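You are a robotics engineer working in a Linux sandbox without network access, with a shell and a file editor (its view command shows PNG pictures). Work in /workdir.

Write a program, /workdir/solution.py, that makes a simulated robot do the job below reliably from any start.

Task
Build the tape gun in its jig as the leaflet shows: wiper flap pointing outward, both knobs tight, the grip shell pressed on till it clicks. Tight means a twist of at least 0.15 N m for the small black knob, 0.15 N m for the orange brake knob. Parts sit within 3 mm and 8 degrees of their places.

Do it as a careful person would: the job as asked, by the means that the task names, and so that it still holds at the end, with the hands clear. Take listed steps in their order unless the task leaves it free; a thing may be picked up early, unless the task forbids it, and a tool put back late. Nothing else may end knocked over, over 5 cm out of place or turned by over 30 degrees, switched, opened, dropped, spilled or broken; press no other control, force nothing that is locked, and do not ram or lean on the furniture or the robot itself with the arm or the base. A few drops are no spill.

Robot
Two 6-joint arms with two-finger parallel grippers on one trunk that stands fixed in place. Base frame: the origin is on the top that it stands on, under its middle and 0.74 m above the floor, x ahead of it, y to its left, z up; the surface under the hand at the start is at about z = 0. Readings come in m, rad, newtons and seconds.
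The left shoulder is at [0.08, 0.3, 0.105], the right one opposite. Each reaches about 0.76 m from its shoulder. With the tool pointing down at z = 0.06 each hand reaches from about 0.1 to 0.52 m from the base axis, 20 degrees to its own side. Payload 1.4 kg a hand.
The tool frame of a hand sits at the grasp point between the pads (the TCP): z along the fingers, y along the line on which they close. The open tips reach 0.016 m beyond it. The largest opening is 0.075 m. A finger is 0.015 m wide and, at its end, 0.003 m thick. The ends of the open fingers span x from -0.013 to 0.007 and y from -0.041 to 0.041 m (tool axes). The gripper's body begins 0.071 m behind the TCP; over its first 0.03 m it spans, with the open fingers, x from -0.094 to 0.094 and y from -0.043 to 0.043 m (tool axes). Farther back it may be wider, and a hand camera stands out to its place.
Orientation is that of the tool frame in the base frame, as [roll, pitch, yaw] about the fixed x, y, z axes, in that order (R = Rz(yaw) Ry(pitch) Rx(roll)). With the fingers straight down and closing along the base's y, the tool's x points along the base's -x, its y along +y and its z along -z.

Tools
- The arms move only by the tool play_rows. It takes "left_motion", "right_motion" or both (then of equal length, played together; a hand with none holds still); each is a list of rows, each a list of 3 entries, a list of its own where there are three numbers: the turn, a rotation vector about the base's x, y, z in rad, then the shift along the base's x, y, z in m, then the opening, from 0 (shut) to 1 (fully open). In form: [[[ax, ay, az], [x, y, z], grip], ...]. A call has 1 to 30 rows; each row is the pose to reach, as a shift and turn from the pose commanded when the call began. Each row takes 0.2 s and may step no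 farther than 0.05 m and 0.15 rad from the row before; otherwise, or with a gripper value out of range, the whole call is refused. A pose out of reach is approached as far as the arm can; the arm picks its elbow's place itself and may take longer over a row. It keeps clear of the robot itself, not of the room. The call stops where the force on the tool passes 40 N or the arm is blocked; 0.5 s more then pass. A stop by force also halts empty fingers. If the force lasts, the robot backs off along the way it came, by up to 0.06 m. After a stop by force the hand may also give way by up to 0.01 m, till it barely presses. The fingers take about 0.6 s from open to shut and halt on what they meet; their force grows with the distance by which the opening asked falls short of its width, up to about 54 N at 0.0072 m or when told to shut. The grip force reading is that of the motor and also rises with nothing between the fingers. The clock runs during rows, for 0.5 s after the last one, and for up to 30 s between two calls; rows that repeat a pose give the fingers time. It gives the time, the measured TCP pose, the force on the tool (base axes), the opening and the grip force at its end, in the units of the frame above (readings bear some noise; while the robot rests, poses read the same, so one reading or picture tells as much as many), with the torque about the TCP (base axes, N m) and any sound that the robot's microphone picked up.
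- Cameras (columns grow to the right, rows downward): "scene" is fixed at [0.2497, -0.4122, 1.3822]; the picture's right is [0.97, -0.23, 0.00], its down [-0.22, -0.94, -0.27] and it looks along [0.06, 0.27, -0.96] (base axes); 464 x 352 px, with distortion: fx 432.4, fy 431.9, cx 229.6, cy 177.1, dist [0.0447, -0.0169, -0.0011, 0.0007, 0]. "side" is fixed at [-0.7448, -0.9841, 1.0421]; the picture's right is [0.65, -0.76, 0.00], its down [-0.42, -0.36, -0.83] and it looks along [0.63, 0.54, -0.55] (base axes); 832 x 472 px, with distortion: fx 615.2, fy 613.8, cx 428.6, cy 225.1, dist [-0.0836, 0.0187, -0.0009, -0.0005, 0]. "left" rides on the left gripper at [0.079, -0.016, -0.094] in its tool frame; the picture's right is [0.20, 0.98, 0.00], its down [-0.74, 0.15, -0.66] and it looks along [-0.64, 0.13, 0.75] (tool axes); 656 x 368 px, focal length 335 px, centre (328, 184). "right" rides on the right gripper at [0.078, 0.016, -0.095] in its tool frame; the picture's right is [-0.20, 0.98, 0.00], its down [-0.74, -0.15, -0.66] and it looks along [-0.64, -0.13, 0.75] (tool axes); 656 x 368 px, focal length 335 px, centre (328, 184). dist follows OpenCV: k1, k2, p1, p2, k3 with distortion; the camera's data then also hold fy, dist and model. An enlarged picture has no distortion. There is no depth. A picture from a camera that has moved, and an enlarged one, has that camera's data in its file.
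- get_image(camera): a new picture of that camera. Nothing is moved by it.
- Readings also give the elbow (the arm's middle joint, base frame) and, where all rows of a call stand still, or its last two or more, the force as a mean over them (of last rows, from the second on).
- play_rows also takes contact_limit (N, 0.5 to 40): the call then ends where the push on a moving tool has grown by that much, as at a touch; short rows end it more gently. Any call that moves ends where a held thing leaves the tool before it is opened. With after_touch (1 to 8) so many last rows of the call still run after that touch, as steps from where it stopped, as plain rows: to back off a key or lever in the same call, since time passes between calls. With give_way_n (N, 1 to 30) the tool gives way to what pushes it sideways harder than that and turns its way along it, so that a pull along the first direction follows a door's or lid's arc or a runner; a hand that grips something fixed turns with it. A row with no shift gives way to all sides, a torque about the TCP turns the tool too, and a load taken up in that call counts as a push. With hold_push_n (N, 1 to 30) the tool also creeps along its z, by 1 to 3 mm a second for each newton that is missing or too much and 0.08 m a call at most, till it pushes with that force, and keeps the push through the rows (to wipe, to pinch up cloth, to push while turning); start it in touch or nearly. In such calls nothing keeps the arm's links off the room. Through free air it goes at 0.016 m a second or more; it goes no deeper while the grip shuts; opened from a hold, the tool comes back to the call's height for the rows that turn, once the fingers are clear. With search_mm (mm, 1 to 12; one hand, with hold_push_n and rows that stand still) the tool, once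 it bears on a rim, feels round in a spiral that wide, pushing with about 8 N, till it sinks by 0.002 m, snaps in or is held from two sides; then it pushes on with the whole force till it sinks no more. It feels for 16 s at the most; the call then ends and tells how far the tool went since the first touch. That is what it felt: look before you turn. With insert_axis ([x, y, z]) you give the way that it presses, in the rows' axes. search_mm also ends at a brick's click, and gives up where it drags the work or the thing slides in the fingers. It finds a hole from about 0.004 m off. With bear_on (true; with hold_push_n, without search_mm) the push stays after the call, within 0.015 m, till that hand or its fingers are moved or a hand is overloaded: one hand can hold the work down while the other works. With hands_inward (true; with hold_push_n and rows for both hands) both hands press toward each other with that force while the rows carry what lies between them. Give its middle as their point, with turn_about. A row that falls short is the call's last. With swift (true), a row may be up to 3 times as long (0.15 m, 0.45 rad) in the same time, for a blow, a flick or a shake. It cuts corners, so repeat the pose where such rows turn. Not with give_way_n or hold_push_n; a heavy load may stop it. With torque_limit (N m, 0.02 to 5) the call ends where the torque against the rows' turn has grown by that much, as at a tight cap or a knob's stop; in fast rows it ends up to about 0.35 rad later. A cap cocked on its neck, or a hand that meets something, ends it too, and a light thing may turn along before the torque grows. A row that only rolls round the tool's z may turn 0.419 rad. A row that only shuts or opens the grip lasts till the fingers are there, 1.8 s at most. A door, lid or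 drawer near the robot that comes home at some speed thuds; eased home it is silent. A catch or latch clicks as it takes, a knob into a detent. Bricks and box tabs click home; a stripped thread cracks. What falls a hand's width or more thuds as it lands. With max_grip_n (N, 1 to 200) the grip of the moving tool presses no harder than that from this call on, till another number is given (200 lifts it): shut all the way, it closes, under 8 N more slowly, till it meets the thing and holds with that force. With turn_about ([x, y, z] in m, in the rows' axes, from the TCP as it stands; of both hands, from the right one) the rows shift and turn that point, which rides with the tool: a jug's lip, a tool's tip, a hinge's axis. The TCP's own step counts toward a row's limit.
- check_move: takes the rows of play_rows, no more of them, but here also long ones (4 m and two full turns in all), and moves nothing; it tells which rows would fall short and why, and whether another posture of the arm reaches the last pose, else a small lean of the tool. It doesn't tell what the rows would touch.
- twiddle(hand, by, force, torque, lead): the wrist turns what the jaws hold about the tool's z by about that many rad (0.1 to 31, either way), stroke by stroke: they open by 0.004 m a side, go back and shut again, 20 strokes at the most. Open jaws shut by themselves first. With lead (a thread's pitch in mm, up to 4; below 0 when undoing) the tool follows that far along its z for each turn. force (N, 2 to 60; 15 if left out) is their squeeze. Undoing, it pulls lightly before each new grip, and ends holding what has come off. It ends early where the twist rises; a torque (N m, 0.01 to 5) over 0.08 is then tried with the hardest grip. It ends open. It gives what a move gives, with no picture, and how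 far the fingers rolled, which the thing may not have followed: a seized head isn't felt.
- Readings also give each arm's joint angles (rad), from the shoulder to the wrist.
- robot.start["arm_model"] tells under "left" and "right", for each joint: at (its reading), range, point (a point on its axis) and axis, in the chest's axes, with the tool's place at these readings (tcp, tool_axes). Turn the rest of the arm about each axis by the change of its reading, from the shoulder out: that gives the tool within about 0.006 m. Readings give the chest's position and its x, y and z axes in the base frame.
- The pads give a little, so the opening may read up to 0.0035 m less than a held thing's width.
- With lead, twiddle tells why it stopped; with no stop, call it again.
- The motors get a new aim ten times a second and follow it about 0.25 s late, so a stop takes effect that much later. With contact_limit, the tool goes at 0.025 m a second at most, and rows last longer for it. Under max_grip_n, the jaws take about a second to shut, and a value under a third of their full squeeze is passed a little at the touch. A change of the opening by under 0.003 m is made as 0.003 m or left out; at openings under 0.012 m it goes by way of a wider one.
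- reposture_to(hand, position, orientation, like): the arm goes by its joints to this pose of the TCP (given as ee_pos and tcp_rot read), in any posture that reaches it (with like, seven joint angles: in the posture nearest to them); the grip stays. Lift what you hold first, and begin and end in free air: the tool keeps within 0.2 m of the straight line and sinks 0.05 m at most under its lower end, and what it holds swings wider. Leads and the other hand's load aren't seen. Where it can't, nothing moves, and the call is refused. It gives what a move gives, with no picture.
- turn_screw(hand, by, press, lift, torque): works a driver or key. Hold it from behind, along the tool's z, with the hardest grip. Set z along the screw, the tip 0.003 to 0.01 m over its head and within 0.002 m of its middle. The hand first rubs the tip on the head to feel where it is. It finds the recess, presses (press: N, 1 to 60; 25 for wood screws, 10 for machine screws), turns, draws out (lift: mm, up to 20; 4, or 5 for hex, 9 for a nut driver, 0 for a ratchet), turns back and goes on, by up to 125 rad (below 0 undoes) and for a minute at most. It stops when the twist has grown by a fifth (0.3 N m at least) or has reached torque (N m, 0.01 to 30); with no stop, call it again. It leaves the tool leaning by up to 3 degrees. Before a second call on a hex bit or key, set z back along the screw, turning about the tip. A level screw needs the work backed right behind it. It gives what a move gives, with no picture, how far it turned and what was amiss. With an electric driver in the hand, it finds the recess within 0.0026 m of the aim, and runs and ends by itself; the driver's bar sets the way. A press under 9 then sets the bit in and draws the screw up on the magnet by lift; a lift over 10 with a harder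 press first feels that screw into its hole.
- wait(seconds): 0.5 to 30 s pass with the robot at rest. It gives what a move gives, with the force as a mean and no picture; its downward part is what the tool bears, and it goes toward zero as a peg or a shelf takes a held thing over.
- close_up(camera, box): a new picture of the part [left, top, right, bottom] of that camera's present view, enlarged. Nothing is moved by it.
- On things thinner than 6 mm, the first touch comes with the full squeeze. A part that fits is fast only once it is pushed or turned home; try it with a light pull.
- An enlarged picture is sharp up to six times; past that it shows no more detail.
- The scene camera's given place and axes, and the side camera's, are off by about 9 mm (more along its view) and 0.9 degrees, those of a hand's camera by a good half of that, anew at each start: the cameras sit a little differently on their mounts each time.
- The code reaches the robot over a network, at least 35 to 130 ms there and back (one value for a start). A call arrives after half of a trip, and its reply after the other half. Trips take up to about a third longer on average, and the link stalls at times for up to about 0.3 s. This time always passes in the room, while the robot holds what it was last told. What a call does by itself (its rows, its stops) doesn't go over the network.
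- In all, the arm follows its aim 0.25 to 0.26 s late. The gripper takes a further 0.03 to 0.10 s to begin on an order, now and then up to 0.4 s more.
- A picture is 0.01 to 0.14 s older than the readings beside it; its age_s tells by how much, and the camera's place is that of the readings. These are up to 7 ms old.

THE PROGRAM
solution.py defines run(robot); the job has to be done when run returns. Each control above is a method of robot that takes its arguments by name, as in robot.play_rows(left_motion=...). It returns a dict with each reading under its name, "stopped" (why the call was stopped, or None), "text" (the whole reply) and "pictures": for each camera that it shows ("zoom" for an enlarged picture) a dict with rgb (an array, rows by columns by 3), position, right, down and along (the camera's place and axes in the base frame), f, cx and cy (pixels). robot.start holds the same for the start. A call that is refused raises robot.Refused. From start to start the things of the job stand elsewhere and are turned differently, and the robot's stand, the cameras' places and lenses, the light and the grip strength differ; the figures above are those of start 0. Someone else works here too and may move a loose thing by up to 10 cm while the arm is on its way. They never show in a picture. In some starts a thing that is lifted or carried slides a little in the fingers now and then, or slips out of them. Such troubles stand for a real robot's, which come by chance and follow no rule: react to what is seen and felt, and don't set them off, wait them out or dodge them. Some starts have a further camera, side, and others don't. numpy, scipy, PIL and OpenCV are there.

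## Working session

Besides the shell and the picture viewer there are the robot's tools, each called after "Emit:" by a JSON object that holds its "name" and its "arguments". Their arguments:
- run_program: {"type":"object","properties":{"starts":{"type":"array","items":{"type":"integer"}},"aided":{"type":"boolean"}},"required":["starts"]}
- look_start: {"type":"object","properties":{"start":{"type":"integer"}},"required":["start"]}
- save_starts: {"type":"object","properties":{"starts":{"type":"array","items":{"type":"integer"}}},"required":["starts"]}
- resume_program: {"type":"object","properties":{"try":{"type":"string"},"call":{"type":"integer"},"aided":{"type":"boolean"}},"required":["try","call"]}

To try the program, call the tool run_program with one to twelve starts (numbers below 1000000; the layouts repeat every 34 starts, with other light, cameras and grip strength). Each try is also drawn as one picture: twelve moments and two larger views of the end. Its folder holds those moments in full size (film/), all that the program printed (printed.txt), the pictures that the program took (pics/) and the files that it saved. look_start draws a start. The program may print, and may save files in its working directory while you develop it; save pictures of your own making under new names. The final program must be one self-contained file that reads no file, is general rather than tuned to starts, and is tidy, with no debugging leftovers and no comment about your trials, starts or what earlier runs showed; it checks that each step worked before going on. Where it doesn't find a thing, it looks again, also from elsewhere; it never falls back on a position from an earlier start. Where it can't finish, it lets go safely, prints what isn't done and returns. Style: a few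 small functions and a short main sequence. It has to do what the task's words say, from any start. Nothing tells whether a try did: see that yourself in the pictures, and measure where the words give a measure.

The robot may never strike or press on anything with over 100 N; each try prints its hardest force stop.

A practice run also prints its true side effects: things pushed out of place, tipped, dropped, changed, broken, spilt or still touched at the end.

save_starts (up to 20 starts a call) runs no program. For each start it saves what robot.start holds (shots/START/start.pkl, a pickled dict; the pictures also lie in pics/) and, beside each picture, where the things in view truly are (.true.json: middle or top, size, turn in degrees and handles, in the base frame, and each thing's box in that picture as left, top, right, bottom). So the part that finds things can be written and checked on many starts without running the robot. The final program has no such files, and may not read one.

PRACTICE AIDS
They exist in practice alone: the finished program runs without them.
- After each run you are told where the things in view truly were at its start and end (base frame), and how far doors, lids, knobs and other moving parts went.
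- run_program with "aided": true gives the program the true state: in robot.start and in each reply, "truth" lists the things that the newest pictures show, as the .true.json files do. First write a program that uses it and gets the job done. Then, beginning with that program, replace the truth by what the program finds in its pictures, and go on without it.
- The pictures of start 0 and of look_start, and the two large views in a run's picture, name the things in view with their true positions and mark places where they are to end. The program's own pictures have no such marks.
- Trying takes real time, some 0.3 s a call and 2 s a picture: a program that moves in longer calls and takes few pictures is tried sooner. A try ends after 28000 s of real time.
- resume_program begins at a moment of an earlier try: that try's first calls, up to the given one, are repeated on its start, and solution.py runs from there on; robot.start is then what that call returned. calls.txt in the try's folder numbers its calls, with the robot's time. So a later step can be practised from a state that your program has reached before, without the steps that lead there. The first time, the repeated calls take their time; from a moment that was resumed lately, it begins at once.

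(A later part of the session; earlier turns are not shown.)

```bash
cd /workdir && cat src/e_parts.py src/f_finding.py src/g_survey.py
```

```text
# ---------------------------------------------------------------- parts and room

Grasp = namedtuple('Grasp', 'T width cost seats leans')
TILTS, STEEP = range(-20, 51, 10), (-50, 50)


def grasps(point, width, depth, tilts=TILTS, yaws=(0,), cost=0., seats=True, leans=(0,)):
    """Tool poses in a part's frame that hold point (mm) so deep beyond the TCP, tilted about the closing line.

    Those that do not seat the part only serve to lay it down anew. The hand may lean sideways
    by one of leans as it takes the part, which then rights itself between the pads."""
    return [Grasp(aimed(np.array(point) / 1000, np.radians(yaw), np.radians(tilt)) @ shift(z=-depth / 1000),
                  width / 1000, cost + min(abs(tilt - 5), 50) / 30, seats, np.radians(leans)) for yaw in yaws for tilt in tilts]


def spun(lies, count, whole=2 * np.pi):
    return [turn(z=whole * k / count) @ lie for lie in lies for k in range(count)]


class Part:
    def __init__(self, name, shape, colour, seat, top, turns, holds, flip=0, falls=(), guises=()):
        """In mm: its seat on the frame and the top of what it is slipped over. It looks alike in so many turns
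        about its z, and also upside down where flip gives its height. It may have fallen over by the rotations in falls,
        and from afar it is easily mistaken for itself turned by those in guises."""
        self.name, self.shape, self.colour, self.holds = name, shape, colour, holds
        self.seat, self.rise = shift(*np.array(seat) / 1000), (top - seat[2]) / 1000
        self.round = turns > 6
        self.flips = [np.eye(4)] + [shift(z=flip / 1000) @ turn(x=np.pi)] * bool(flip)
        self.turns = [over @ turn(z=2 * np.pi * k / turns) for over in self.flips for k in range(turns)]
        self.skin = shape.skin(.005)
        self.guises = [np.eye(4)] + [turn(*np.radians(guise)) for guise in guises]
        self.lies = spun([np.eye(4)], 1 if turns > 2 else 30 // turns, 2 * np.pi / turns)
        for fall in falls:
            fallen = turn(*np.radians(fall))
            self.lies += spun([shift(z=-apply(fallen, self.skin)[:, 2].min()) @ fallen], 24)
        self.perch = {'black knob': .006, 'orange knob': .0065, 'grip shell': .001}.get(name, 0.)
        self.T, self.origin, self.seated, self.missed_at = None, None, False, []

    def middle(self):
        return apply(self.T, self.skin.mean(0))


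def round_grasps(width, *heights):
    upright = [grasp for k, z in enumerate(heights) for grasp in grasps((0, 0, z), width, 3, cost=.4 * k)]
    far = grasps((0, 0, 43), width, 10, (55, 60), cost=2, seats=False)
    fallen = grasps((0, 0, 37), width, 10, STEEP, seats=False) + grasps((0, 0, 25), width, 10, (-90, 90), seats=False)
    return upright + far + fallen


def knob_grasps(width):
    return [grasp for tilt in TILTS for grasp in grasps((0, 0, 9.5 + abs(tilt) / 12), width, 9, (tilt,), (30,))]


def tape_gun_parts():
    """The parts in the order of the leaflet."""
    wiper = grasps((0, 0, 26), 16, 3, yaws=(0, 180)) + grasps((0, 0, 38), 16, 3, yaws=(0, 180), cost=.5)
    wiper += grasps((-14, 0, 36), 44, 12, STEEP, (90, -90), seats=False)
    wiper += grasps((0, 0, 37), 16, 10, STEEP, (0, 180), seats=False)
    wiper += [g._replace(T=turn(x=np.pi / 2) @ g.T) for g in grasps((0, 25, 0), 50, 10, (-20, 0, 20), (0, 180), seats=False)]
    shell = [grasp for y in (0, 22, -22) for grasp in grasps((0, y, 9), 29, 9, yaws=(90,), cost=abs(y) / 20, leans=(0, 12, -12))]
    side, lobes = [(90, 0, 0)], [(0, 0, a) for a in (30, 15, 45)]
    return [
        Part('pressure roller', roller_shape(15, 0), 'black', (-54, 38, 15), 76, 36, round_grasps(30, 28, 38), 50, side),
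        Part('guide roller', roller_shape(7.5, .7), 'brass', (-20, 26, 15), 76, 36, round_grasps(15, 28, 38), 50, side),
        Part('wiper', wiper_shape(), 'red', (-60, 80, 15), 67, 1, wiper, 50, side + [(0, 90, 0)]),
        Part('cover', cover_shape(), 'green', (-40, 54, 67), 89, 1, grasps((0, 0, 5), 56, 11.5, yaws=(90, -90)), guises=[(0, 0, 180)]),
        Part('black knob', knob_shape(11.45, 6.73, 3.34), 'black', (-26, 80, 75), 89, 6, knob_grasps(22), guises=lobes),
        Part('hub', hub_shape(), 'green', (41, 66, 15), 94, 36, round_grasps(36.5, 31), 0, [(100, 0, 0)]),
        Part('tape roll', roll_shape(), 'amber', (41, 66, 18.5), 94, 36, round_grasps(58, 29), 48, side),
        Part('retaining disc', disc_shape(), 'white', (41, 66, 67), 94, 36, grasps((0, 0, 9), 22, 10.5)),
        Part('orange knob', knob_shape(14.31, 7.87, 4.36), 'orange', (41, 66, 80), 94, 6, knob_grasps(28), guises=lobes),
        Part('grip shell', shell_shape(), 'black', (36, -48, 40), 46, 2, shell),
    ]


REST = Shape().block(rect(-87, 117, 190, 258), 0, 8).block(rect(42, 49, 205, 243), 8, 16).block(rect(89, 96, 205, 243), 8, 16)
REST.block(circle(-59, 224, 4, 8), 8, 30).block(circle(-8, 224, 4, 8), 8, 30)
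WALL = Shape().block(rect(460, 520, -1000, 1000), 0, 220)
ROBOT = Shape().block(circle(0, 0, 55), 0, 60).block(circle(0, 0, 50), 0, 125)
for level in range(100, 600, 25):
    ROBOT.block(circle(36 - .36 * level, 0, 22, 12), level, level + 25)
for side in SIDE.values():
    ROBOT.block(circle(60, 300 * side, 60), 0, 170).block(rect(20, 100, 300 * side - 105, 300 * side + 105), 0, 12)


class Relief:
    """A height map of all that stands on the table."""
    CELL, CORNER, MARGINS = .0015, np.array([-.45, -.9]), (.0015, .004, .008, .015)

    def __init__(self, things):
        heights = np.zeros((1200, 1000), np.float32)
        solids = [apply(T, corners) for shape, T in things for corners in shape.solids]
        for corners in sorted(solids, key=lambda c: c[:, 2].max()):
            outline = cv2.convexHull(np.int32((corners[:, :2] - self.CORNER) / self.CELL * 16))
            cv2.fillConvexPoly(heights, outline, float(corners[:, 2].max()), shift=4)
        self.maps = []
        for margin in self.MARGINS:
            disc = cv2.getStructuringElement(cv2.MORPH_ELLIPSE, (2 * int(margin / self.CELL - .4) + 1,) * 2)
            grown = cv2.dilate(heights, disc)
            self.maps.append(np.where(grown > 0, grown + margin, 0))

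    def room(self, points):
        """How many of the growing margins these points keep; 0 where they would touch something."""
        u, v = np.clip((points[:, :2] - self.CORNER) / self.CELL + .5, 0, (999, 1199)).astype(int).T
        for level, heights in enumerate(self.maps):
            if (points[:, 2] < heights[v, u]).any():
                return level
        return len(self.maps)


# ---------------------------------------------------------------- finding things by colour

# Shades as log(red / green), log(green / blue) and log(green), each less that of the table.
SHADES = [('table', 0, 0, 0), ('table', 0, 0, -.35), ('wood', .07, .32, .25), ('wood', .07, .28, -.05),
          ('yellow', .12, .9, .2), ('yellow', .2, 1.2, -.3), ('orange', .22, .45, .1), ('orange', .28, .42, -.5),
          ('orange', .45, .6, -.1), ('orange', .6, .7, -.6), ('red', .9, 0, -.6), ('red', .7, 0, -1),
          ('green', -.75, -.05, .1), ('green', -.65, 0, -.6), ('white', -.08, -.18, .4), ('grey', -.13, -.23, -.15),
          ('black', -.05, -.15, -.7), ('black', -.02, -.08, -1.2)]
CODE = dict(table=0, wood=1, yellow=2, orange=4, red=8, green=16, white=32, grey=64, black=128)
CODE.update(amber=1 | 4, brass=1 | 2 | 4, dark=64 | 128, neutral=32 | 64 | 128, any=255)


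def top_view(pictures):
    """One photo that looks straight down from the camera of these pictures, at a millimetre to the pixel.

    The later pictures are enlarged parts of the first, and are brought to its brightness."""
    x, y, z = pictures[0]['position']
    view = dict(position=(x, y, z), right=(0, -1, 0), down=(-1, 0, 0), along=(0, 0, -1), f=z * 1000,
                cx=(.8 - y) * 1000, cy=(.95 - x) * 1000)
    lens = lambda p: np.array([[p['f'], 0, p['cx'] - .5], [0, p['f'], p['cy'] - .5], [0, 0, 1]]) @ [p['right'], p['down'], p['along']]
    warp = lambda p, image: cv2.warpPerspective(image, lens(view) @ np.linalg.inv(lens(p)), (1600, 1100))
    whole = warp(pictures[0], np.maximum(pictures[0]['rgb'], 1))
    view['rgb'] = whole.copy()
    for picture in pictures[1:]:
        tile, inside = warp(picture, picture['rgb']), warp(picture, np.full(picture['rgb'].shape[:2], 255, np.uint8)) == 255
        if inside.any():
            gain = np.median((whole[inside][::7] + 1.) / (tile[inside][::7] + 1.), axis=0)
            view['rgb'][inside] = np.clip(tile[inside] * gain, 1, 255)
    return Photo(view)


def colour_codes(rgb):
    """The code of each pixel's colour."""
    r, g, b = np.log(rgb + np.float32(12)).transpose(2, 0, 1)
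    tones = np.dstack([r - g, g - b, .4 * g])
    tan = (abs(tones[..., 0] - .12) < .15) & (abs(tones[..., 1] - .35) < .2)
    tones -= np.median(tones[tan][::5], axis=0) if tan.any() else 0
    shades = np.float32([s[1:] for s in SHADES]) * np.float32([1, 1, .4])
    nearest = np.array([(row @ shades.T - (shades ** 2).sum(1) / 2).argmax(1) for row in tones])
    return np.uint8([CODE[s[0]] for s in SHADES])[nearest] * cv2.erode(np.uint8(rgb.any(2)), np.ones((7, 7)))


def sketch(photo, shape, T, colour, border):
    """The colour codes that a shape at T would show, and the corner of this sketch in the photo."""
    T = inv(photo.T) @ T
    faces = [(corners, colour) for corners in shape.solids]
    faces += [(corners, own) for corners, own in shape.patches if inv(T)[2, 3] > corners[0, 2]]
    faces = [(np.clip(photo.project(apply(T, corners)), -500, photo.size + 500), own) for corners, own in faces]
    corner = np.min([uv.min(0) for uv, _ in faces], axis=0).astype(int) - border
    size = np.max([uv.max(0) for uv, _ in faces], axis=0).astype(int) + border + 1 - corner
    codes = np.zeros(size[::-1], np.uint8)
    for uv, own in faces:
        cv2.fillConvexPoly(codes, cv2.convexHull(np.int32((uv - corner) * 16)), CODE[own], shift=4)
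    return codes, corner


def window(image, corner, size):
    return cv2.warpAffine(image, np.float32([[1, 0, -corner[0]], [0, 1, -corner[1]]]), tuple(map(int, size)), flags=cv2.INTER_NEAREST)


def blank(photo, codes, shape, T, colour, margin):
    """Takes out of the codes what a known shape explains."""
    drawn, corner = sketch(photo, shape, T, colour, margin)
    for code in np.unique(drawn)[1:]:
        mask = cv2.dilate(np.uint8(drawn == code), np.ones((2 * margin + 1,) * 2, np.uint8))
        codes &= ~(window(mask, -corner, photo.size) * code)


def likeness(photo, codes, shape, T, colour, span):
    """How well the colours fit the shape within span pixels of T, and where they fit best."""
    drawn, corner = sketch(photo, shape, T, colour, 6)
    seen = window(codes, corner - span, np.array(drawn.shape[::-1]) + 2 * span)
    grown = [cv2.dilate(np.uint8(drawn > 0), np.ones((k, k), np.uint8)) for k in (3, 11)]
    around = grown[1] - grown[0]
    areas = {code: (drawn == code).sum() for code in np.unique(drawn) if 0 < code < 255}
    score = 0
    for code, area in areas.items():
        pattern = (drawn == code) / np.sqrt(area) / np.sqrt(list(areas.values())).sum()
        pattern = pattern - (code == CODE[colour]) * around / around.sum()
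        score = score + cv2.matchTemplate(np.float32(seen & code > 0), np.float32(pattern), cv2.TM_CCORR)
    v, u = np.array(np.unravel_index(score.argmax(), score.shape)) - span
    scale = 1 - apply(T, np.vstack(shape.solids))[:, 2].mean() / photo.T[2, 3]
    return score.max(), shift(-v * scale / 1000, -u * scale / 1000) @ T


def best_match(photo, codes, shape, colour, lies, floor=lambda p: 0., doubt=lambda T: 0.):
    """The score and the pose of the best likeness over all blobs of this colour; lies are the poses to try."""
    blobs = cv2.morphologyEx(np.uint8(codes & CODE[colour] > 0), cv2.MORPH_OPEN, np.ones((2, 2), np.uint8))
    _, _, stats, middles = cv2.connectedComponentsWithStats(cv2.dilate(blobs, np.ones((5, 5), np.uint8)))
    corners = np.vstack(shape.solids)
    reach = np.ptp(corners, axis=0).max() * 1000
    best = 0., None
    for (_, _, width, height, area), uv in zip(stats[1:], middles[1:]):
        if not reach ** 2 / 16 < area < reach ** 2 * 6 + 5000:
            continue
        ray = photo.T[:3, :3] @ np.r_[(uv - photo.centre) / photo.f, 1]
        level = lambda z: photo.T[:3, 3] + ray * (photo.T[2, 3] - z)
        for lie in lies:
            middle = apply(lie, corners.min(0) + np.ptp(corners, axis=0) / 2)
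            T = shift(*level(middle[2] + floor(level(middle[2]))) - middle) @ lie
            score, T = likeness(photo, codes, shape, T, colour, int(.4 * max(width, height, reach)))
            best = max(best, (score - .08 * (lie[2, 2] < .9) - doubt(T), T), key=lambda m: m[0])
    return best


def resting(T, height, tilt):
    """The trust in the pose T of a thing that lies on the table, whose height and tilt may be off by so much."""
    move = adjoint(pose(T[:3, :3]))
    return move.T @ weights(.01, .01, height, tilt, tilt, .2) @ move


def refined(photo, shape, T):
    """The fit of a resting shape, moved along the table till its edges agree with the photo."""
    found = fit([photo], shape, inv(photo.T) @ T, resting(T, 1e-5, 1e-4), WIDE[3:])
    return found._replace(T=photo.T @ found.T)


# ---------------------------------------------------------------- looking about

def scene_view(robot):
    """A top view of the table, put together from enlarged pictures of the scene camera."""
    pictures = [robot.get_image(camera='scene')['pictures']['scene']]
    size = np.tile(pictures[0]['rgb'].shape[1::-1], 2)
    for u in 0, .32, .64:
        for v in 0, .32, .64:
            box = (np.array([u, v, u + .36, v + .36]) * size).round().astype(int).tolist()
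            pictures.append(robot.close_up(camera='scene', box=box)['pictures']['zoom'])
    keep_scene(pictures)  #DEV
    return top_view(pictures)


def hand_view(arm):
    photo = arm.photo()
    (cx, cy), (right, down, along, position) = photo.centre + .5, arm.camera()[:3].T
    return top_view([dict(rgb=photo.rgb, f=photo.f, cx=cx, cy=cy, right=right, down=down, along=along, position=position)])


def find_leaflet(photo, codes, jig):
    """The pose of the leaflet's lower edge: the side of the largest white sheet that faces the jig."""
    outlines = lambda mask: cv2.findContours(mask, cv2.RETR_EXTERNAL, cv2.CHAIN_APPROX_NONE)[0]
    white = cv2.morphologyEx(np.uint8(codes == CODE['white']), cv2.MORPH_CLOSE, np.ones((9, 9)))
    white = cv2.drawContours(white, outlines(white), -1, 1, cv2.FILLED)
    core = cv2.morphologyEx(white, cv2.MORPH_OPEN, np.ones((61, 61)))
    sheet = max(outlines(white & cv2.dilate(core, np.ones((31, 31)))), key=cv2.contourArea, default=())
    if len(sheet) < 600:
        return None
    points = apply(photo.T, at((sheet[:, 0] - photo.centre) / 1000, photo.T[2, 3]))
    best = 0, None
    for a in np.arange(-.5, .5, .005):
        T = jig @ turn(z=a)
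        x, y, _ = apply(inv(T), points).T
        edge = abs(x - np.percentile(x, 8)) < .002
        best = max(best, (edge.sum(), T @ shift(x[edge].mean(), (y[edge].min() + y[edge].max()) / 2)), key=lambda b: b[0])
    note('leaflet', best[0])  #DEV
    return best[1] if best[0] > 300 else None


def blank_robot(cell, photo, codes):
    for arm in cell.arms:
        blank(photo, codes, arm.body(), np.eye(4), 'neutral', 12)
    blank(photo, codes, ROBOT, np.eye(4), 'neutral', 15)
    blank(photo, codes, Shape().block(rect(-400, -50, -1000, 1000), 0, 1), np.eye(4), 'any', 1)


def find_fixtures(cell, photo, codes):
    """Finds the jig and the leaflet where they are not yet known."""
    if cell.jig is None:
        score, T = best_match(photo, codes, JIG, 'dark', spun([np.eye(4)], 60))
        note('jig', round(score, 2))  #DEV
        if score > .6:
            cell.jig = refined(photo, JIG, refined(photo, JIG, T).T).T
    if cell.jig is not None and cell.leaflet is None:
        cell.leaflet = find_leaflet(photo, codes, cell.jig)


def blank_fixtures(cell, photo, codes, sought):
    """Leaves only what the jig, the room and the parts that are not sought do not explain."""
    blank(photo, codes, JIG, cell.jig, 'neutral', 3)
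    blank(photo, codes, REST, cell.jig, 'amber', 3)
    blank(photo, codes, Shape().block(rect(440, 900, -1000, 1000), 0, 1), cell.jig, 'any', 1)
    if cell.leaflet is not None:
        blank(photo, codes, STAND, cell.leaflet, 'any', 4)
    for part in cell.parts:
        if part.T is not None and part not in sought:
            blank(photo, codes, part.shape, part.T, 'any', 5)


def floor_under(cell, part, point):
    """The height at which a part rests near this point: on the rest, the jig's base or the table."""
    point = apply(inv(cell.jig), np.r_[point[:2], .004])[None]
    return (.015 if part.name == 'cover' else .008) if REST.contains(point)[0] else .0115 * BASE.contains(point)[0]


def find_parts(cell, photo, codes, parts):
    """Looks for these parts, the clearest first; one that shows where it is known to be keeps its pose."""
    def search(part):
        doubt = lambda T: .25 * sum(np.linalg.norm(apply(T, part.skin.mean(0)) - p) < .02 for p in part.missed_at)
        return best_match(photo, codes, part.shape, part.colour, part.lies, lambda p: floor_under(cell, part, p), doubt)

    matches = {part: search(part) for part in parts}
    while matches:
        part = max(matches, key=lambda p: matches[p][0] - .3 * ('roller' in p.name))
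        score, T = matches.pop(part)
        if score < (.58 if part.T is None else .7):
            continue
        T = max((refined(photo, part.shape, T @ guise) for guise in part.guises[:2]), key=lambda f: f.share).T
        if part.T is None or np.linalg.norm(part.middle() - apply(T, part.skin.mean(0))) > .018:
            note('found', part.name, round(score, 2), mm(T[:3, 3]), round(T[2, 2], 1))  #DEV
            part.T = T
        blank(photo, codes, part.shape, T, 'any', 2)
        matches.update({p: search(p) for p, (_, place) in matches.items() if place is not None and distance(place, T) < .1})


def take_in(cell, photo, parts):
    codes = colour_codes(photo.rgb)
    blank_robot(cell, photo, codes)
    find_fixtures(cell, photo, codes)
    if cell.jig is not None:
        blank_fixtures(cell, photo, codes, parts)
        find_parts(cell, photo, codes, parts)


def survey(cell):
    """Brings the places of the loose parts up to date, with the arms parked in turn elsewhere while something is missing."""
    loose = [part for part in cell.parts if not part.seated]
    for yaw in PARKINGS:
        for arm in cell.arms:
            park(cell, arm, yaw)
        take_in(cell, scene_view(cell.robot), loose)
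        if cell.leaflet is not None and all(part.T is not None for part in loose):
            return
    if cell.leaflet is None:
        raise Trouble('the jig and its leaflet are not in view')


def search_by_hand(cell, part):
    """Looks over the table with the hand cameras till the part shows."""
    for arm in cell.arms:
        for reach, yaw in [(.33, a) for a in (.9, .3, -.3, -.9)] + [(.2, a) for a in (-1.3, -.4, .5, 1.4)]:
            yaw *= SIDE[arm.hand]
            T = aimed(foot(arm.hand) + (reach * np.cos(yaw), reach * np.sin(yaw), .17), yaw, -.15)
            if part.T is None and cell.is_free(arm, T):
                travel(cell, arm, T)
                take_in(cell, hand_view(arm), [part])
    if part.T is None:
        raise Trouble('the %s is nowhere to be seen' % part.name)
```

```bash
cd /workdir && cat src/g_cell.py
```

```text
# ---------------------------------------------------------------- the work place

Way = namedtuple('Way', 'cost T')
Plan = namedtuple('Plan', 'cost arm grasp source goal relay')
BACK = .045
PARKINGS = 1.45, .5, 2.2


class Cell:
    """The robot and what is known of the things before it."""

    def __init__(self, robot):
        self.robot = robot
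        self.arms = [Arm(robot, hand) for hand in SIDE]
        self.parts = tape_gun_parts()
        self.jig = self.leaflet = None
        self.trying, self.failed = None, []

    def seat(self, part):
        return self.jig @ part.seat

    def relief(self, without=None):
        things = [(ROBOT, np.eye(4))] + [(p.shape, p.T) for p in self.parts if p is not without and p.T is not None]
        if self.jig is not None:
            things += [(JIG, self.jig), (REST, self.jig), (WALL, self.jig)]
        if self.leaflet is not None:
            things.append((STAND, self.leaflet))
        return Relief(things)

    def failures(self, arm, T):
        """How often a step went wrong with this arm at about this pose."""
        return sum(other is arm and distance(T, bad) < .03 and angle(T, bad) < .3 for other, bad in self.failed)

    def is_free(self, arm, T):
        return arm.slack(T) > .02 and self.relief().room(arm.placed(T, hand_points(arm.hand, JAWS))) > 2

    def covers(self, arm, camera, without=None):
        """What may hide edges from the camera of this arm."""
        things = [(p.shape, inv(camera) @ p.T, .001) for p in self.parts if p is not without and p.T is not None]
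        if arm.load:
            things.append((arm.load.part.shape, inv(arm.mount()) @ arm.load.T, .003))
        return things + [arm.fingers()]


def raised(arm, T, z):
    """Joint angles with the tool lifted to the height z, tilted outward as far as the reach asks."""
    p = np.r_[T[:2, 3], max(z, T[2, 3])]
    out = (p - foot(arm.hand)) * (1, 1, 0)
    out /= np.linalg.norm(out)
    for k in range(24):
        lifted = pose(rot(np.cross(out, (0, 0, .05 * k))) @ T[:3, :3], p - out * .004 * k)
        if arm.slack(lifted) > .02:
            return arm.joints(lifted)
    return arm.joints(T) if arm.slack(T) > -1 else arm.aim


def routes(arm, start, goal):
    """Lists of joint angles that lead from the present aim to the goal: low and direct ones first."""
    end = arm.joints(goal)
    for reach in None, .33, .26:
        for z in 0, .05, .08, .1, .13, .16, .19, .22, .26:
            a, b = raised(arm, start, z), raised(arm, goal, z)
            over = [] if reach is None else [raised(arm, aimed(foot(arm.hand) + reach * np.r_[np.cos(q[0]), np.sin(q[0]), 0], q[0], .2), max(z, .13))
                                             for q in (a, b)]
            yield [arm.aim, a, *over, b, end]


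def crowding(arm, corners, points, relief):
    """How much a route lacks of the room that it should keep, which is less near its ends."""
    ends, lack = [arm.tool(q) for q in (corners[0], corners[-1])], 0
    for a, b in zip(corners, corners[1:]):
        for t in np.linspace(0, 1, int(abs(b - a).max() / .025) + 2):
            T = arm.tool(a + (b - a) * t)
            away = min(np.linalg.norm((T - end)[:2, 3]) + .05 * angle(T, end) for end in ends)
            placed = arm.placed(T, points)
            room = relief.room(placed) * (placed[:, 2].min() > min(.012 if arm.load else .058, 2 * away - .002))
            lack += max(0, min(4, 1 + int(away / .008)) - room) ** 2
    return lack


def drive(cell, arm, goal):
    """Takes the tool to the pose goal over all that is in the way, and no higher than needed."""
    if arm.slack(goal) < -.02:
        raise Trouble('a pose is out of the reach of the %s arm' % arm.hand)
    relief, points = cell.relief(), hand_points(arm.hand, arm.opening)
    if arm.load:
        points = np.vstack([points, apply(arm.load.T, arm.load.part.skin)])
    lack, corners = np.inf, None
    for route in routes(arm, arm.tool(arm.aim), goal):
        lack, corners = min((lack, corners), (crowding(arm, route, points, relief), route), key=lambda r: r[0])
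        if not lack:
            break
    note('   travel lack', lack) if lack else None  #DEV
    legs = [arm.steps(a, b) + [b] for a, b in zip(corners, corners[1:]) if abs(b - a).max() > .004]
    reply = arm.play([q for leg in legs for q in leg] + [corners[-1]] * 2)
    arm.rests, arm.parked = 0, False
    if reply['stopped'] or distance(arm.tool(), goal) > .025:
        raise Trouble('the %s arm was held up on its way' % arm.hand)


def waiting_pose(arm, yaw):
    return aimed(foot(arm.hand) + (.24 * np.cos(yaw), .24 * np.sin(yaw), .2), yaw, .2)


def park(cell, arm, yaw=PARKINGS[0]):
    T = waiting_pose(arm, yaw * SIDE[arm.hand])
    if arm.parked != yaw and cell.is_free(arm, T):
        drive(cell, arm, T)
        arm.parked = yaw


def travel(cell, arm, goal):
    """Takes the tool to the pose goal, with the other arm out of the way."""
    for other in cell.arms:
        if other is not arm:
            park(cell, other)
    drive(cell, arm, goal)


def measure_mount(arm):
    """Finds the camera's true place on the hand from the outline of the open fingers."""
    shape, nominal, photo = finger_shape(arm.opening), inv(MOUNT[arm.hand]), arm.photo()
    T = max((photo.slide(shape, shift(z=dz) @ nominal, 40) for dz in np.linspace(-.015, .015, 7)), key=lambda s: s[0])[1]
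    T = pose(nominal[:3, :3], T[:3, 3])
    found = fit([photo], shape, T, weights(*[.006] * 3, *[.007] * 3), (8, 6, 4, 3, 3, 2, 2), prior=nominal)
    arm.seen_mount = inv(found.T)
    arm.mount_weight = np.linalg.cholesky(np.linalg.inv(np.linalg.inv(found.information + np.eye(6)) + PLAY / 4)).T
    arm.errors[:6] = untwist(nominal @ arm.seen_mount)
    note('mount', arm.hand, round(found.share, 2), (arm.errors[:6] * 1000).round(1))  #DEV
    return found.share > .5


def sight_jig(cell, arm, photo, span=0):
    """Corrects the arm by a photo of the jig; span is how many pixels it may be off. Tells whether it was seen."""
    camera = arm.camera()
    covers, expected = cell.covers(arm, camera), inv(camera) @ cell.jig
    T = expected
    if span:
        rolls = np.linspace(-.09, .09, 7) if span > 40 else [0]
        T = max((photo.slide(JIG, turn(z=a) @ expected, span, covers) for a in rolls), key=lambda s: s[0])[1]
    loose = weights(*[.01] * 3, *[.03] * 3)
    found = fit([photo], JIG, T, loose, WIDE if span else WIDE[2:], covers)
    if found.share < .35 or found.count < 60:
        note('   jig not seen', found.share, found.count)  #DEV
        return False
    move = adjoint(arm.mount() @ found.T)
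    before = arm.tool()  #DEV
    arm.learn(cell.jig @ inv(found.T), move @ np.linalg.inv(found.information / 4 + loose) @ move.T)
    keep('jig', photo, JIG, found, covers, d=(arm.tool() - before)[:3, 3])  #DEV
    return True


def calibration_poses(cell, arm, count):
    """Tool poses from which the hand camera sees the jig, with the joints as different as can be."""
    relief, points, random = cell.relief(), hand_points(arm.hand, JAWS), np.random.default_rng(0)
    middle = apply(cell.jig, np.array([0, .03, .03]))
    out = middle - foot(arm.hand)
    choices = []
    for _ in range(700):
        yaw = np.arctan2(out[1], out[0]) + random.uniform(-1.7, 1.7)
        T = aimed(middle, yaw, random.uniform(-.3, .6), random.uniform(-.25, .25))
        camera = T @ arm.mount()
        T[:3, 3] += middle - apply(camera, np.r_[random.uniform(-.05, .05), random.uniform(-.04, .02), random.uniform(.24, .45)])
        if T[2, 3] > .1 and arm.slack(T) > .12 and relief.room(arm.placed(T @ shift(z=.025), points)) == 4 and arm.joints(T)[2] < .6:
            choices.append((T, np.r_[arm.joints(T), 6 * T[:3, 3]]))
    picked = [min(choices, key=lambda c: abs(c[1][5]) + 10 * abs(np.linalg.norm(c[0][:3, 3] - middle) - .2))]
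    while len(picked) < count:
        picked.append(max(choices, key=lambda c: min(np.linalg.norm(c[1] - p[1]) for p in picked)))
    tour = picked[:1]
    while len(tour) < count:
        tour.append(min((p for p in picked if all(p is not t for t in tour)), key=lambda p: np.linalg.norm(p[1] - tour[-1][1])))
    return [T for T, _ in tour]


def calibrate(cell, arm):
    for T in calibration_poses(cell, arm, 10):
        try:
            travel(cell, arm, T)
        except Trouble:
            continue
        sight_jig(cell, arm, arm.photo(), 80 if len(arm.views) < 4 else 30)
    if len(arm.views) < 5:
        raise Trouble('the %s hand camera does not find the jig' % arm.hand)


# ---------------------------------------------------------------- planning

def gape(grasp, spare):
    return min(JAWS, grasp.width + 2 * spare)


def best_way(cell, arm, part, grasp, place, relief, rise=0.):
    """The cheapest tool pose for this grasp of the part at place, over the part's like poses; None if there is none.

    With a rise, the part is to be lowered from that far above."""
    ways = []
    for lean in (0,) if rise else grasp.leans:
        leaning = grasp.T @ shift(z=.012 - abs(lean) * grasp.width * .6) @ turn(x=lean) @ shift(z=-.012)
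        for spin in part.turns:
            T = place @ spin @ leaning
            slack = arm.slack(T) if T[2, 2] < -.48 and abs(T[2, 1]) < .3 else -1
            if slack > .05:
                slack = min(slack, arm.slack(T @ shift(z=-BACK)) + .02, arm.slack(shift(z=rise + .012) @ T))
            if slack > .05:
                q = arm.joints(T)
                strain = .15 * q[5] ** 2 + 8 * max(0, .2 - slack) + 10 * max(0, q[2] - .6)
                ways.append(Way(strain + 10 * abs(lean) + 2 * cell.failures(arm, T), T))
    points, best = hand_points(arm.hand, gape(grasp, .004 if rise else .007)), None
    for way in sorted(ways, key=lambda w: w.cost):
        if best and best.cost < way.cost:
            break
        placed = arm.placed(way.T, points)
        room = min(relief.room(placed - way.T[:3, 2] * back) for back in (0, BACK / 2, BACK)) * (placed[:, 2].min() > 0)
        cost = way.cost + (np.inf, 2., .6, .15, 0.)[room]
        if room and (best is None or cost < best.cost):
            best = Way(cost, way.T)
    return best


def options(cell, part, place, relief, rise=0., among=None):
    """The arms and grasps that can hold the part at place, each with its best way; costs add to those of among."""
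    among = [(arm, grasp, Way(grasp.cost, None)) for arm in cell.arms for grasp in part.holds] if among is None else among
    found = [(arm, grasp, best_way(cell, arm, part, grasp, place, relief, rise), before) for arm, grasp, before in among]
    return [(arm, grasp, Way(way.cost + before.cost, (way.T, before.T))) for arm, grasp, way, before in found if way]


def free_spots(cell, part, relief, groups):
    """Free places on the table, those first that are handiest for an arm of each group."""
    known = [p.T[:2, 3] for p in cell.parts if p.T is not None] + [foot(hand)[:2] for hand in SIDE]
    table = ConvexHull(known + list(apply(cell.jig, at(rect(-.12, .15, -.2, .3), 0))[:, :2])).equations
    radius = np.linalg.norm(apply(pose(part.T[:3, :3]), part.skin)[:, :2], axis=1).max() + .005
    around = at(np.vstack([circle(0, 0, radius * k, 36) for k in (0, .3, .6, .8, 1)]), .001)
    spots = [np.array([x, y, 0]) for x in np.arange(.1, .56, .02) for y in np.arange(-.5, .51, .02)]
    spots = [p for p in spots if (table[:, :2] @ p[:2] + table[:, 2]).max() < 0 and relief.room(around + p) == 4]
    spots.sort(key=lambda p: sum(min(abs(np.linalg.norm(p - foot(arm.hand)) - .33) for arm in group) for group in groups)
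               + .1 * np.linalg.norm(p - part.T[:3, 3]))
    apart = []
    for p in spots:
        if all(np.linalg.norm(p - other) > .05 for other in apart):
            apart.append(p)
    return apart[:40]


def cheapest(found):
    return min(found, key=lambda option: option[2].cost, default=None)


def relays(cell, part, relief, lies, onward):
    """Plans that lay the part down in one of these lies where one of the onward grasps can take it."""
    plans, taking = [], options(cell, part, part.T, relief)
    groups = [{option[0] for option in group} for group in (onward, taking)]
    for tried, spot in enumerate(free_spots(cell, part, relief, groups) if all(groups) else ()):
        if plans and tried > 4:
            break
        for place in (shift(*spot) @ lie for lie in lies):
            first = cheapest(options(cell, part, place, relief, .001, taking))
            second = first and cheapest(options(cell, part, place, relief, 0, onward))
            if second:
                arm, grasp, (cost, (goal, (source, _))) = first
                plans.append(Plan(cost + second[2].cost + 1, arm, grasp, source, goal, place))
    return plans


def make_plan(cell, part):
    """How to take the part to its seat, or else to a place on the table from where it can go on."""
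    relief = cell.relief(part)
    holds = [(arm, grasp, Way(grasp.cost, None)) for arm in cell.arms for grasp in part.holds]
    seating = options(cell, part, cell.seat(part), relief, part.rise, [hold for hold in holds if hold[1].seats])
    plans = [Plan(cost, arm, grasp, source, goal, None)
             for arm, grasp, (cost, (source, (goal, _))) in options(cell, part, part.T, relief, 0, seating)]
    if min((plan.cost for plan in plans), default=np.inf) > 4.5:
        plans += relays(cell, part, relief, [lie for lie in part.lies if lie[2, 2] > .9], seating)
    if not plans and abs(part.T[2, 2]) < .5:
        lie = max(part.lies, key=lambda lie: lie[2, :3] @ part.T[2, :3])
        plans = relays(cell, part, relief, spun([lie], 12), [hold for hold in holds if -.7 < hold[1].T[2, 2] < -.6])
    if not plans:
        raise Trouble('no grasp takes the %s to its place' % part.name)
    return min(plans, key=lambda plan: plan.cost)
```

```bash
cd /workdir && cat src/h_steps.py src/z_main.py
```

```text
# ---------------------------------------------------------------- handling

def measure_part(cell, arm, part, photo, near):
    """The pose of a resting part as the hand camera shows it close to the pose near, or None if it is not there."""
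    camera = arm.camera()
    covers, expected = cell.covers(arm, camera, part), inv(camera) @ near
    trust = resting(near, .004, .03) + weights(9, 9, 9, 9, 9, .001 if part.round else 9)
    starts = [expected @ guise for guise in part.guises]
    if part.name in ('cover', 'wiper'):
        starts += [T @ turn(*lean) for T in starts for lean in ((.17, 0, 0), (-.17, 0, 0), (0, 0, .2), (0, 0, -.2))]
    fits = [fit([photo], part.shape, photo.slide(part.shape, T, 36, covers)[1], trust, WIDE[2:], covers) for T in starts]
    found = max(fits, key=lambda f: f.share * (f.count > 40))
    zoom = arm.close_up(photo, apply(found.T, part.skin))
    found = fit([photo, zoom], part.shape, found.T, trust, NARROW, covers)
    keep(part.name, zoom, part.shape, found, covers, d=(camera @ found.T - near)[:3, 3], z=(camera @ found.T)[:3, 2])  #DEV
    return camera @ found.T if found.share > .5 and found.count > 80 else None


def measure_load(arm, photo):
    """Measures how the part sits in the fingers, where it may have slid or swung."""
    part, held, _ = arm.load
    view, move = inv(arm.mount()), adjoint(held)
    covers = [arm.fingers()]
    trust = move.T @ weights(.003, .001, .003, .01, .06, .01) @ move + weights(9, 9, 9, 9, 9, .001 if part.round else 9)
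    zoom = arm.close_up(photo, apply(view @ held, part.skin))
    best = None
    for span, swing in [(12, 0)] + [(45, a) for a in (0, .15, -.15, .3, -.3, .5, -.5)]:
        expected = view @ turn(y=swing) @ held
        found = fit([photo], part.shape, photo.slide(part.shape, expected, span, covers)[1], trust, WIDE[2:], covers, expected)
        found = fit([photo, zoom], part.shape, found.T, trust, NARROW, covers, expected)
        best = found if best is None or found.share > best.share else best
        if best.share > .68:
            break
    keep('held', zoom, part.shape, best, covers, d=untwist(inv(view) @ best.T @ inv(held)))  #DEV
    if best.share < .42:
        raise Trouble('the %s does not sit in the fingers as it should' % part.name)
    arm.load = arm.load._replace(T=inv(view) @ best.T)


def like_pose(part, place, held, near):
    """The tool pose nearest to near that holds the part (at held in the tool) in one of its like poses at place."""
    place = min((place @ over for over in part.flips), key=lambda T: -T[:3, 2] @ (near @ held)[:3, 2])
    if part.round:
        R = place[:3, :3].T @ near[:3, :3] @ held[:3, :3]
        return place @ turn(z=np.arctan2(R[1, 0] - R[0, 1], R[0, 0] + R[1, 1])) @ inv(held)
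    return min((place @ spin @ inv(held) for spin in part.turns), key=lambda T: angle(T, near))


def approach(cell, part):
    """Brings a hand over the part and measures it there; gives the plan and the tool pose for the grasp."""
    for _ in range(4):
        plan = make_plan(cell, part)
        arm, cell.trying = plan.arm, (plan.arm, plan.source)
        note(part.name, arm.hand, 'cost %.1f' % plan.cost, 'relay' * (plan.relay is not None), plan.source[:3, 2], plan.goal[:3, 2])  #DEV
        arm.jaws(JAWS)
        travel(cell, arm, plan.source @ shift(z=-BACK))
        found = measure_part(cell, arm, part, arm.photo(), part.T)
        if found is None:
            part.missed_at.append(part.middle())
            part.T = None
            raise Trouble('the %s is not where it was' % part.name)
        T, part.T = like_pose(part, found, inv(plan.source) @ part.T, plan.source), found
        room = cell.relief(part).room(arm.placed(T, hand_points(arm.hand, gape(plan.grasp, .007))))
        if distance(T, plan.source) < .02 and angle(T, plan.source) < .6 and arm.slack(T) > .03 and room:
            return plan, T
    raise Trouble('there is no good way to the %s' % part.name)


def pick(cell, part):
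    """Takes the part up; gives the plan for it."""
    plan, T = approach(cell, part)
    arm, grasp = plan.arm, plan.grasp
    arm.jaws(gape(grasp, .007))
    arm.settle(T @ shift(z=-.022))
    arm.move(T, .005)
    arm.settle(T, .012, 12)
    arm.jaws(0, max_grip_n=200)
    note('   shut', mm(arm.opening), mm(untwist(inv(T) @ arm.tool())), arm.force)  #DEV
    if abs(arm.opening - grasp.width + .0015) > .004:
        raise Trouble('the fingers missed the %s' % part.name)
    arm.load, arm.heard = Load(part, inv(like_pose(part, part.T, inv(grasp.T), T)) @ part.T, arm.opening), ''
    part.origin, part.T, part.missed_at = (part.T, T), None, []
    arm.move(shift(z=.015) @ arm.tool(arm.aim), .005)
    cell.trying = arm, plan.goal
    return plan


def let_go(arm, spare):
    """Opens the fingers, once they no longer pull or push, and draws them back."""
    arm.settle(arm.tool(), .012, 10)
    (part, held, width), arm.load = arm.load, None
    part.T = arm.tool() @ held
    arm.jaws(width + 2 * spare)
    arm.move(arm.tool(arm.aim) @ shift(z=-BACK))


def put_down(cell, arm, place, near):
    """Stands the held part at place, with the tool about as at near."""
    part = arm.load.part
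    travel(cell, arm, shift(z=.018) @ like_pose(part, place, arm.load.T, near))
    try:
        measure_load(arm, arm.photo())
    except Trouble:
        pass
    T = like_pose(part, place, arm.load.T, near)
    arm.settle(shift(z=.008) @ T)
    arm.wiggle(shift(z=-.005) @ T, 0, 16)
    note('   put', mm(untwist(inv(T) @ arm.tool())), arm.force)  #DEV
    let_go(arm, .007)
    part.T = place


def align(cell, arm, near):
    """Brings the held part just over its post; gives the tool's pose with the part seated."""
    part = arm.load.part
    for k in range(4):
        photo = arm.photo()
        measure_load(arm, photo)
        sight_jig(cell, arm, photo, 0 if k else 20)
        seated = like_pose(part, cell.seat(part), arm.load.T, near)
        off = (arm.tool() @ arm.load.T - seated @ arm.load.T)[:2, 3]
        note('   off', mm(off), 'tool', mm(untwist(inv(shift(z=part.rise + .004) @ seated) @ arm.tool())), truth_of(part, cell))  #DEV
        if arm.slack(seated) < 0 or not cell.relief().room(arm.placed(seated, hand_points(arm.hand, arm.opening + .002))):
            raise Trouble('the %s has slid too far in the fingers' % part.name)
        if k and np.linalg.norm(off) < .0012 and angle(seated, arm.tool()) < .015:
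            break
        arm.settle(shift(z=part.rise + .004) @ seated)
    return seated


def lower(arm, seated, top, bottom):
    """Works the held part down its post from the height top to bottom; tells whether it got there."""
    offset = lambda: (arm.tool() @ arm.load.T - seated @ arm.load.T)[:3, 3]
    arm.wiggle(shift(z=max(top - .009, bottom - .005)) @ seated, .003, 20)
    note('   in', mm(offset()), arm.force)  #DEV
    for _ in range(12):
        before = offset()[2]
        if before < bottom + .0025 or np.linalg.norm(offset()[:2]) > .006:
            break
        for radius in 0, .0045, .006:
            arm.wiggle(shift(z=max(before - (.009 if radius else .016), bottom - .006)) @ seated, radius, 30 if radius else 12)
            note('   down', radius, mm(offset()), arm.force)  #DEV
            if offset()[2] < max(before - .004, bottom + .0025):
                break
        else:
            break
    return offset()[2] < bottom + .0035 and np.linalg.norm(offset()[:2]) < .0045


def misplacement(part, T, place):
    """How far (sideways, upward) and by what angle the pose T is off place, over the part's like poses."""
    T = like_pose(part, T, np.eye(4), place)
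    return np.linalg.norm((T - place)[:2, 3]), T[2, 3] - place[2, 3], angle(T, place)


def put_on(cell, arm, near):
    """Slips the held part over its post and sees that it stays there."""
    part = arm.load.part
    travel(cell, arm, shift(z=part.rise + .01) @ like_pose(part, cell.seat(part), arm.load.T, near))
    for _ in range(4):
        seated = align(cell, arm, near)
        checkpoint(cell, 'hover ' + part.name)  #DEV
        if lower(arm, seated, part.rise, part.perch):
            break
        arm.move(shift(z=max(0, seated[2, 3] + part.rise + .01 - arm.tool()[2, 3])) @ arm.tool(), .005)
    else:
        raise Trouble('the %s does not go on' % part.name)
    let_go(arm, .004)
    photo, place = arm.photo(), shift(z=part.perch) @ cell.seat(part)
    sight_jig(cell, arm, photo)
    found = measure_part(cell, arm, part, photo, place)
    if found is None:
        part.T = None
        raise Trouble('the %s is not on its post' % part.name)
    aside, up, turned = misplacement(part, found, place)
    note('   placed', mm([aside, up, turned]), truth_of(part, cell))  #DEV
    if aside > .0035 or abs(up) > .0035 or (turned > .12 and 'knob' not in part.name):
        part.T = found
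        raise Trouble('the %s sits askew' % part.name)
    part.T, part.seated = place, True


# ---------------------------------------------------------------- fastening

STRIDE = .12


def knob_arc(cell, part):
    """The arm and the tool poses for the best clockwise stroke on a knob."""
    relief, best = cell.relief(part), (0, None, [])
    for arm in cell.arms:
        for grasp in part.holds:
            points, arc = hand_points(arm.hand, gape(grasp, .006)), []
            for a in np.arange(0, 11, STRIDE):
                T = shift(z=.0015) @ cell.seat(part) @ turn(z=-a) @ grasp.T
                free = min(arm.slack(T), arm.slack(T @ shift(z=-.03))) > .08 and arm.joints(T)[2] < .75
                arc = (arc + [T])[-31:] if free and not cell.failures(arm, T) and relief.room(arm.placed(T, points)) else []
                best = max(best, (len(arc) / (1 + grasp.cost), arm, arc), key=lambda b: b[0])
    if len(best[2]) < 7:
        raise Trouble('there is no room to turn the %s' % part.name)
    return best[1:]


def stroke(arm, arc, end, width, pace):
    """Takes a new grip at the start of the arc and follows it to its pose number end; gives the turn made and whether the knob held."""
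    here = lambda: min(range(len(arc)), key=lambda i: angle(arc[i], arm.tool()))
    arm.play(arm.straight(arc[here()]) + [arm.joints(T) for T in arc[here()::-1]])
    arm.settle(arc[0], .016, 10)
    arm.jaws(0, max_grip_n=40)
    if abs(arm.opening - width) > .004:
        raise Trouble('the fingers missed the knob')
    rows = [a @ twist(untwist(inv(a) @ b) * t) for a, b in zip(arc, arc[1:end + 1]) for t in np.arange(1, pace + 1) / pace]
    reply = arm.play([arm.joints(T) for T in rows], torque_limit=.25)
    made = here() * STRIDE
    note('   stroke %.2f' % made, mm(arm.opening), reply[arm.hand + '_moment'], arm.force)  #DEV
    arm.jaws(width + .012)
    return made, 'torque' in (reply['stopped'] or '')


def tighten(cell, part):
    """Screws a knob down till it holds against a slow stroke with a new grip, and sees that it is down."""
    (arm, arc), width = knob_arc(cell, part), part.holds[0].width
    cell.trying = arm, arc[0]
    note('arc', arm.hand, len(arc), arc[0][:3, 2])  #DEV
    arm.jaws(width + .012)
    travel(cell, arm, arc[0] @ shift(z=-.03))
    sight_jig(cell, arm, arm.photo(), 20)
    arm.settle(arc[0] @ shift(z=-.02))
    arm.move(arc[0], .005)
    turned, holds = 0, 0
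    while holds < 2:
        made, held = stroke(arm, arc, 6 if holds else len(arc) - 1, width, 4 if holds else 1)
        turned, holds = turned + max(made, .5), holds + 1 if held else 0
        if turned > 60:
            raise Trouble('the %s does not come tight' % part.name)
    arm.move(arm.tool(arm.aim) @ shift(z=-.03))
    photo = arm.photo()
    sight_jig(cell, arm, photo)
    found = measure_part(cell, arm, part, photo, cell.seat(part))
    note('   tight after %.1f' % turned, found is not None and mm(misplacement(part, found, cell.seat(part))), truth_of(part, cell))  #DEV
    if (turned < 25) if found is None else (found[2, 3] > cell.seat(part)[2, 3] + .003):
        raise Trouble('the %s sticks before it is down' % part.name)
    part.T = cell.seat(part)


def press_home(cell, part):
    """Presses the shell with shut fingers, harder and harder, till it clicks."""
    for y in 0, 25, -25:
        if any('snap' in arm.heard or 'click' in arm.heard for arm in cell.arms):
            return
        tips = [(arm, grasp, Way(grasp.cost, None)) for arm in cell.arms for grasp in grasps((0, y, 17), 0, 15, yaws=(0, 90))]
        found = options(cell, part, cell.seat(part), cell.relief(part), .001, tips)
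        if not found:
            continue
        arm, _, (_, (T, _)) = min(found, key=lambda o: o[2].cost)
        arm.jaws(0, max_grip_n=20)
        travel(cell, arm, shift(z=.025) @ T)
        sight_jig(cell, arm, arm.photo(), 20)
        arm.settle(shift(z=.008) @ T)
        for depth in np.arange(0, .11, .005):
            stopped = arm.move(shift(z=-depth) @ T, .002)['stopped']
            if stopped or arm.heard.count('snap') or arm.force[2] > 36 or np.linalg.norm((arm.tool() - T)[:2, 3]) > .008:
                break
        note('   pressed', mm(depth), mm(untwist(inv(T) @ arm.tool())), arm.force)  #DEV
        arm.move(shift(z=.025) @ T)
    raise Trouble('the %s does not click' % part.name)


# ---------------------------------------------------------------- the job

def get_ready(cell):
    if cell.jig is not None: return  #DEV
    for arm in cell.arms:
        arm.play(arm.steps(arm.aim, raised(arm, arm.tool(), .19)))
        drive(cell, arm, waiting_pose(arm, arm.q[0]))
        park(cell, arm)
        measure_mount(arm)
    survey(cell)
    for arm in cell.arms:
        calibrate(cell, arm)
    checkpoint(cell, 'ready')  #DEV


def free_hands(cell):
    """Puts back what a hand still holds, and draws the fingers out of the work."""
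    for arm in cell.arms:
        if arm.load:
            put_down(cell, arm, *arm.load.part.origin)
        elif not arm.parked and arm.tool()[2, 3] < .13:
            arm.aim = arm.q
            arm.jaws(arm.opening + .012)
            arm.move(arm.tool() @ shift(z=-.02))


def advance(cell, part):
    """Takes the next step with a part; tells whether it is done."""
    if not part.seated:
        survey(cell)
        if part.T is None:
            search_by_hand(cell, part)
        plan = pick(cell, part)
        if plan.relay is not None:
            put_down(cell, plan.arm, plan.relay, plan.goal)
            return False
        put_on(cell, plan.arm, plan.goal)
        checkpoint(cell, 'on ' + part.name)  #DEV
    if 'knob' in part.name:
        tighten(cell, part)
    if 'shell' in part.name:
        press_home(cell, part)
    return True


def install(cell, part):
    for attempt in range(10):
        try:
            cell.trying = None
            if attempt:
                free_hands(cell)
            if advance(cell, part):
                return
        except Trouble as trouble:
            note('TROUBLE', trouble)  #DEV
            print('[%d]' % _state['n'], trouble)  #DEV
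            cell.failed += [cell.trying] if cell.trying else []
    raise Trouble('the %s is not fitted' % part.name)


def clear_away(cell):
    for step in [lambda: free_hands(cell)] + [lambda arm=arm: park(cell, arm) for arm in cell.arms]:
        try:
            step()
        except Trouble as trouble:
            print('While clearing away:', trouble)


def run(robot):
    robot = Logged(robot)  #DEV
    cell = Cell(robot)
    todo = list(cell.parts)
    try:
        todo = resumed(cell, todo)  #DEV
        get_ready(cell)
        while todo:
            install(cell, todo[0])
            checkpoint(cell, 'done ' + todo[0].name)  #DEV
            todo.pop(0)
        print('The tape gun is built.')
    except Trouble as trouble:
        print('Stopped: %s. Not done: %s.' % (trouble, ', '.join(part.name for part in todo)))
    clear_away(cell)
```

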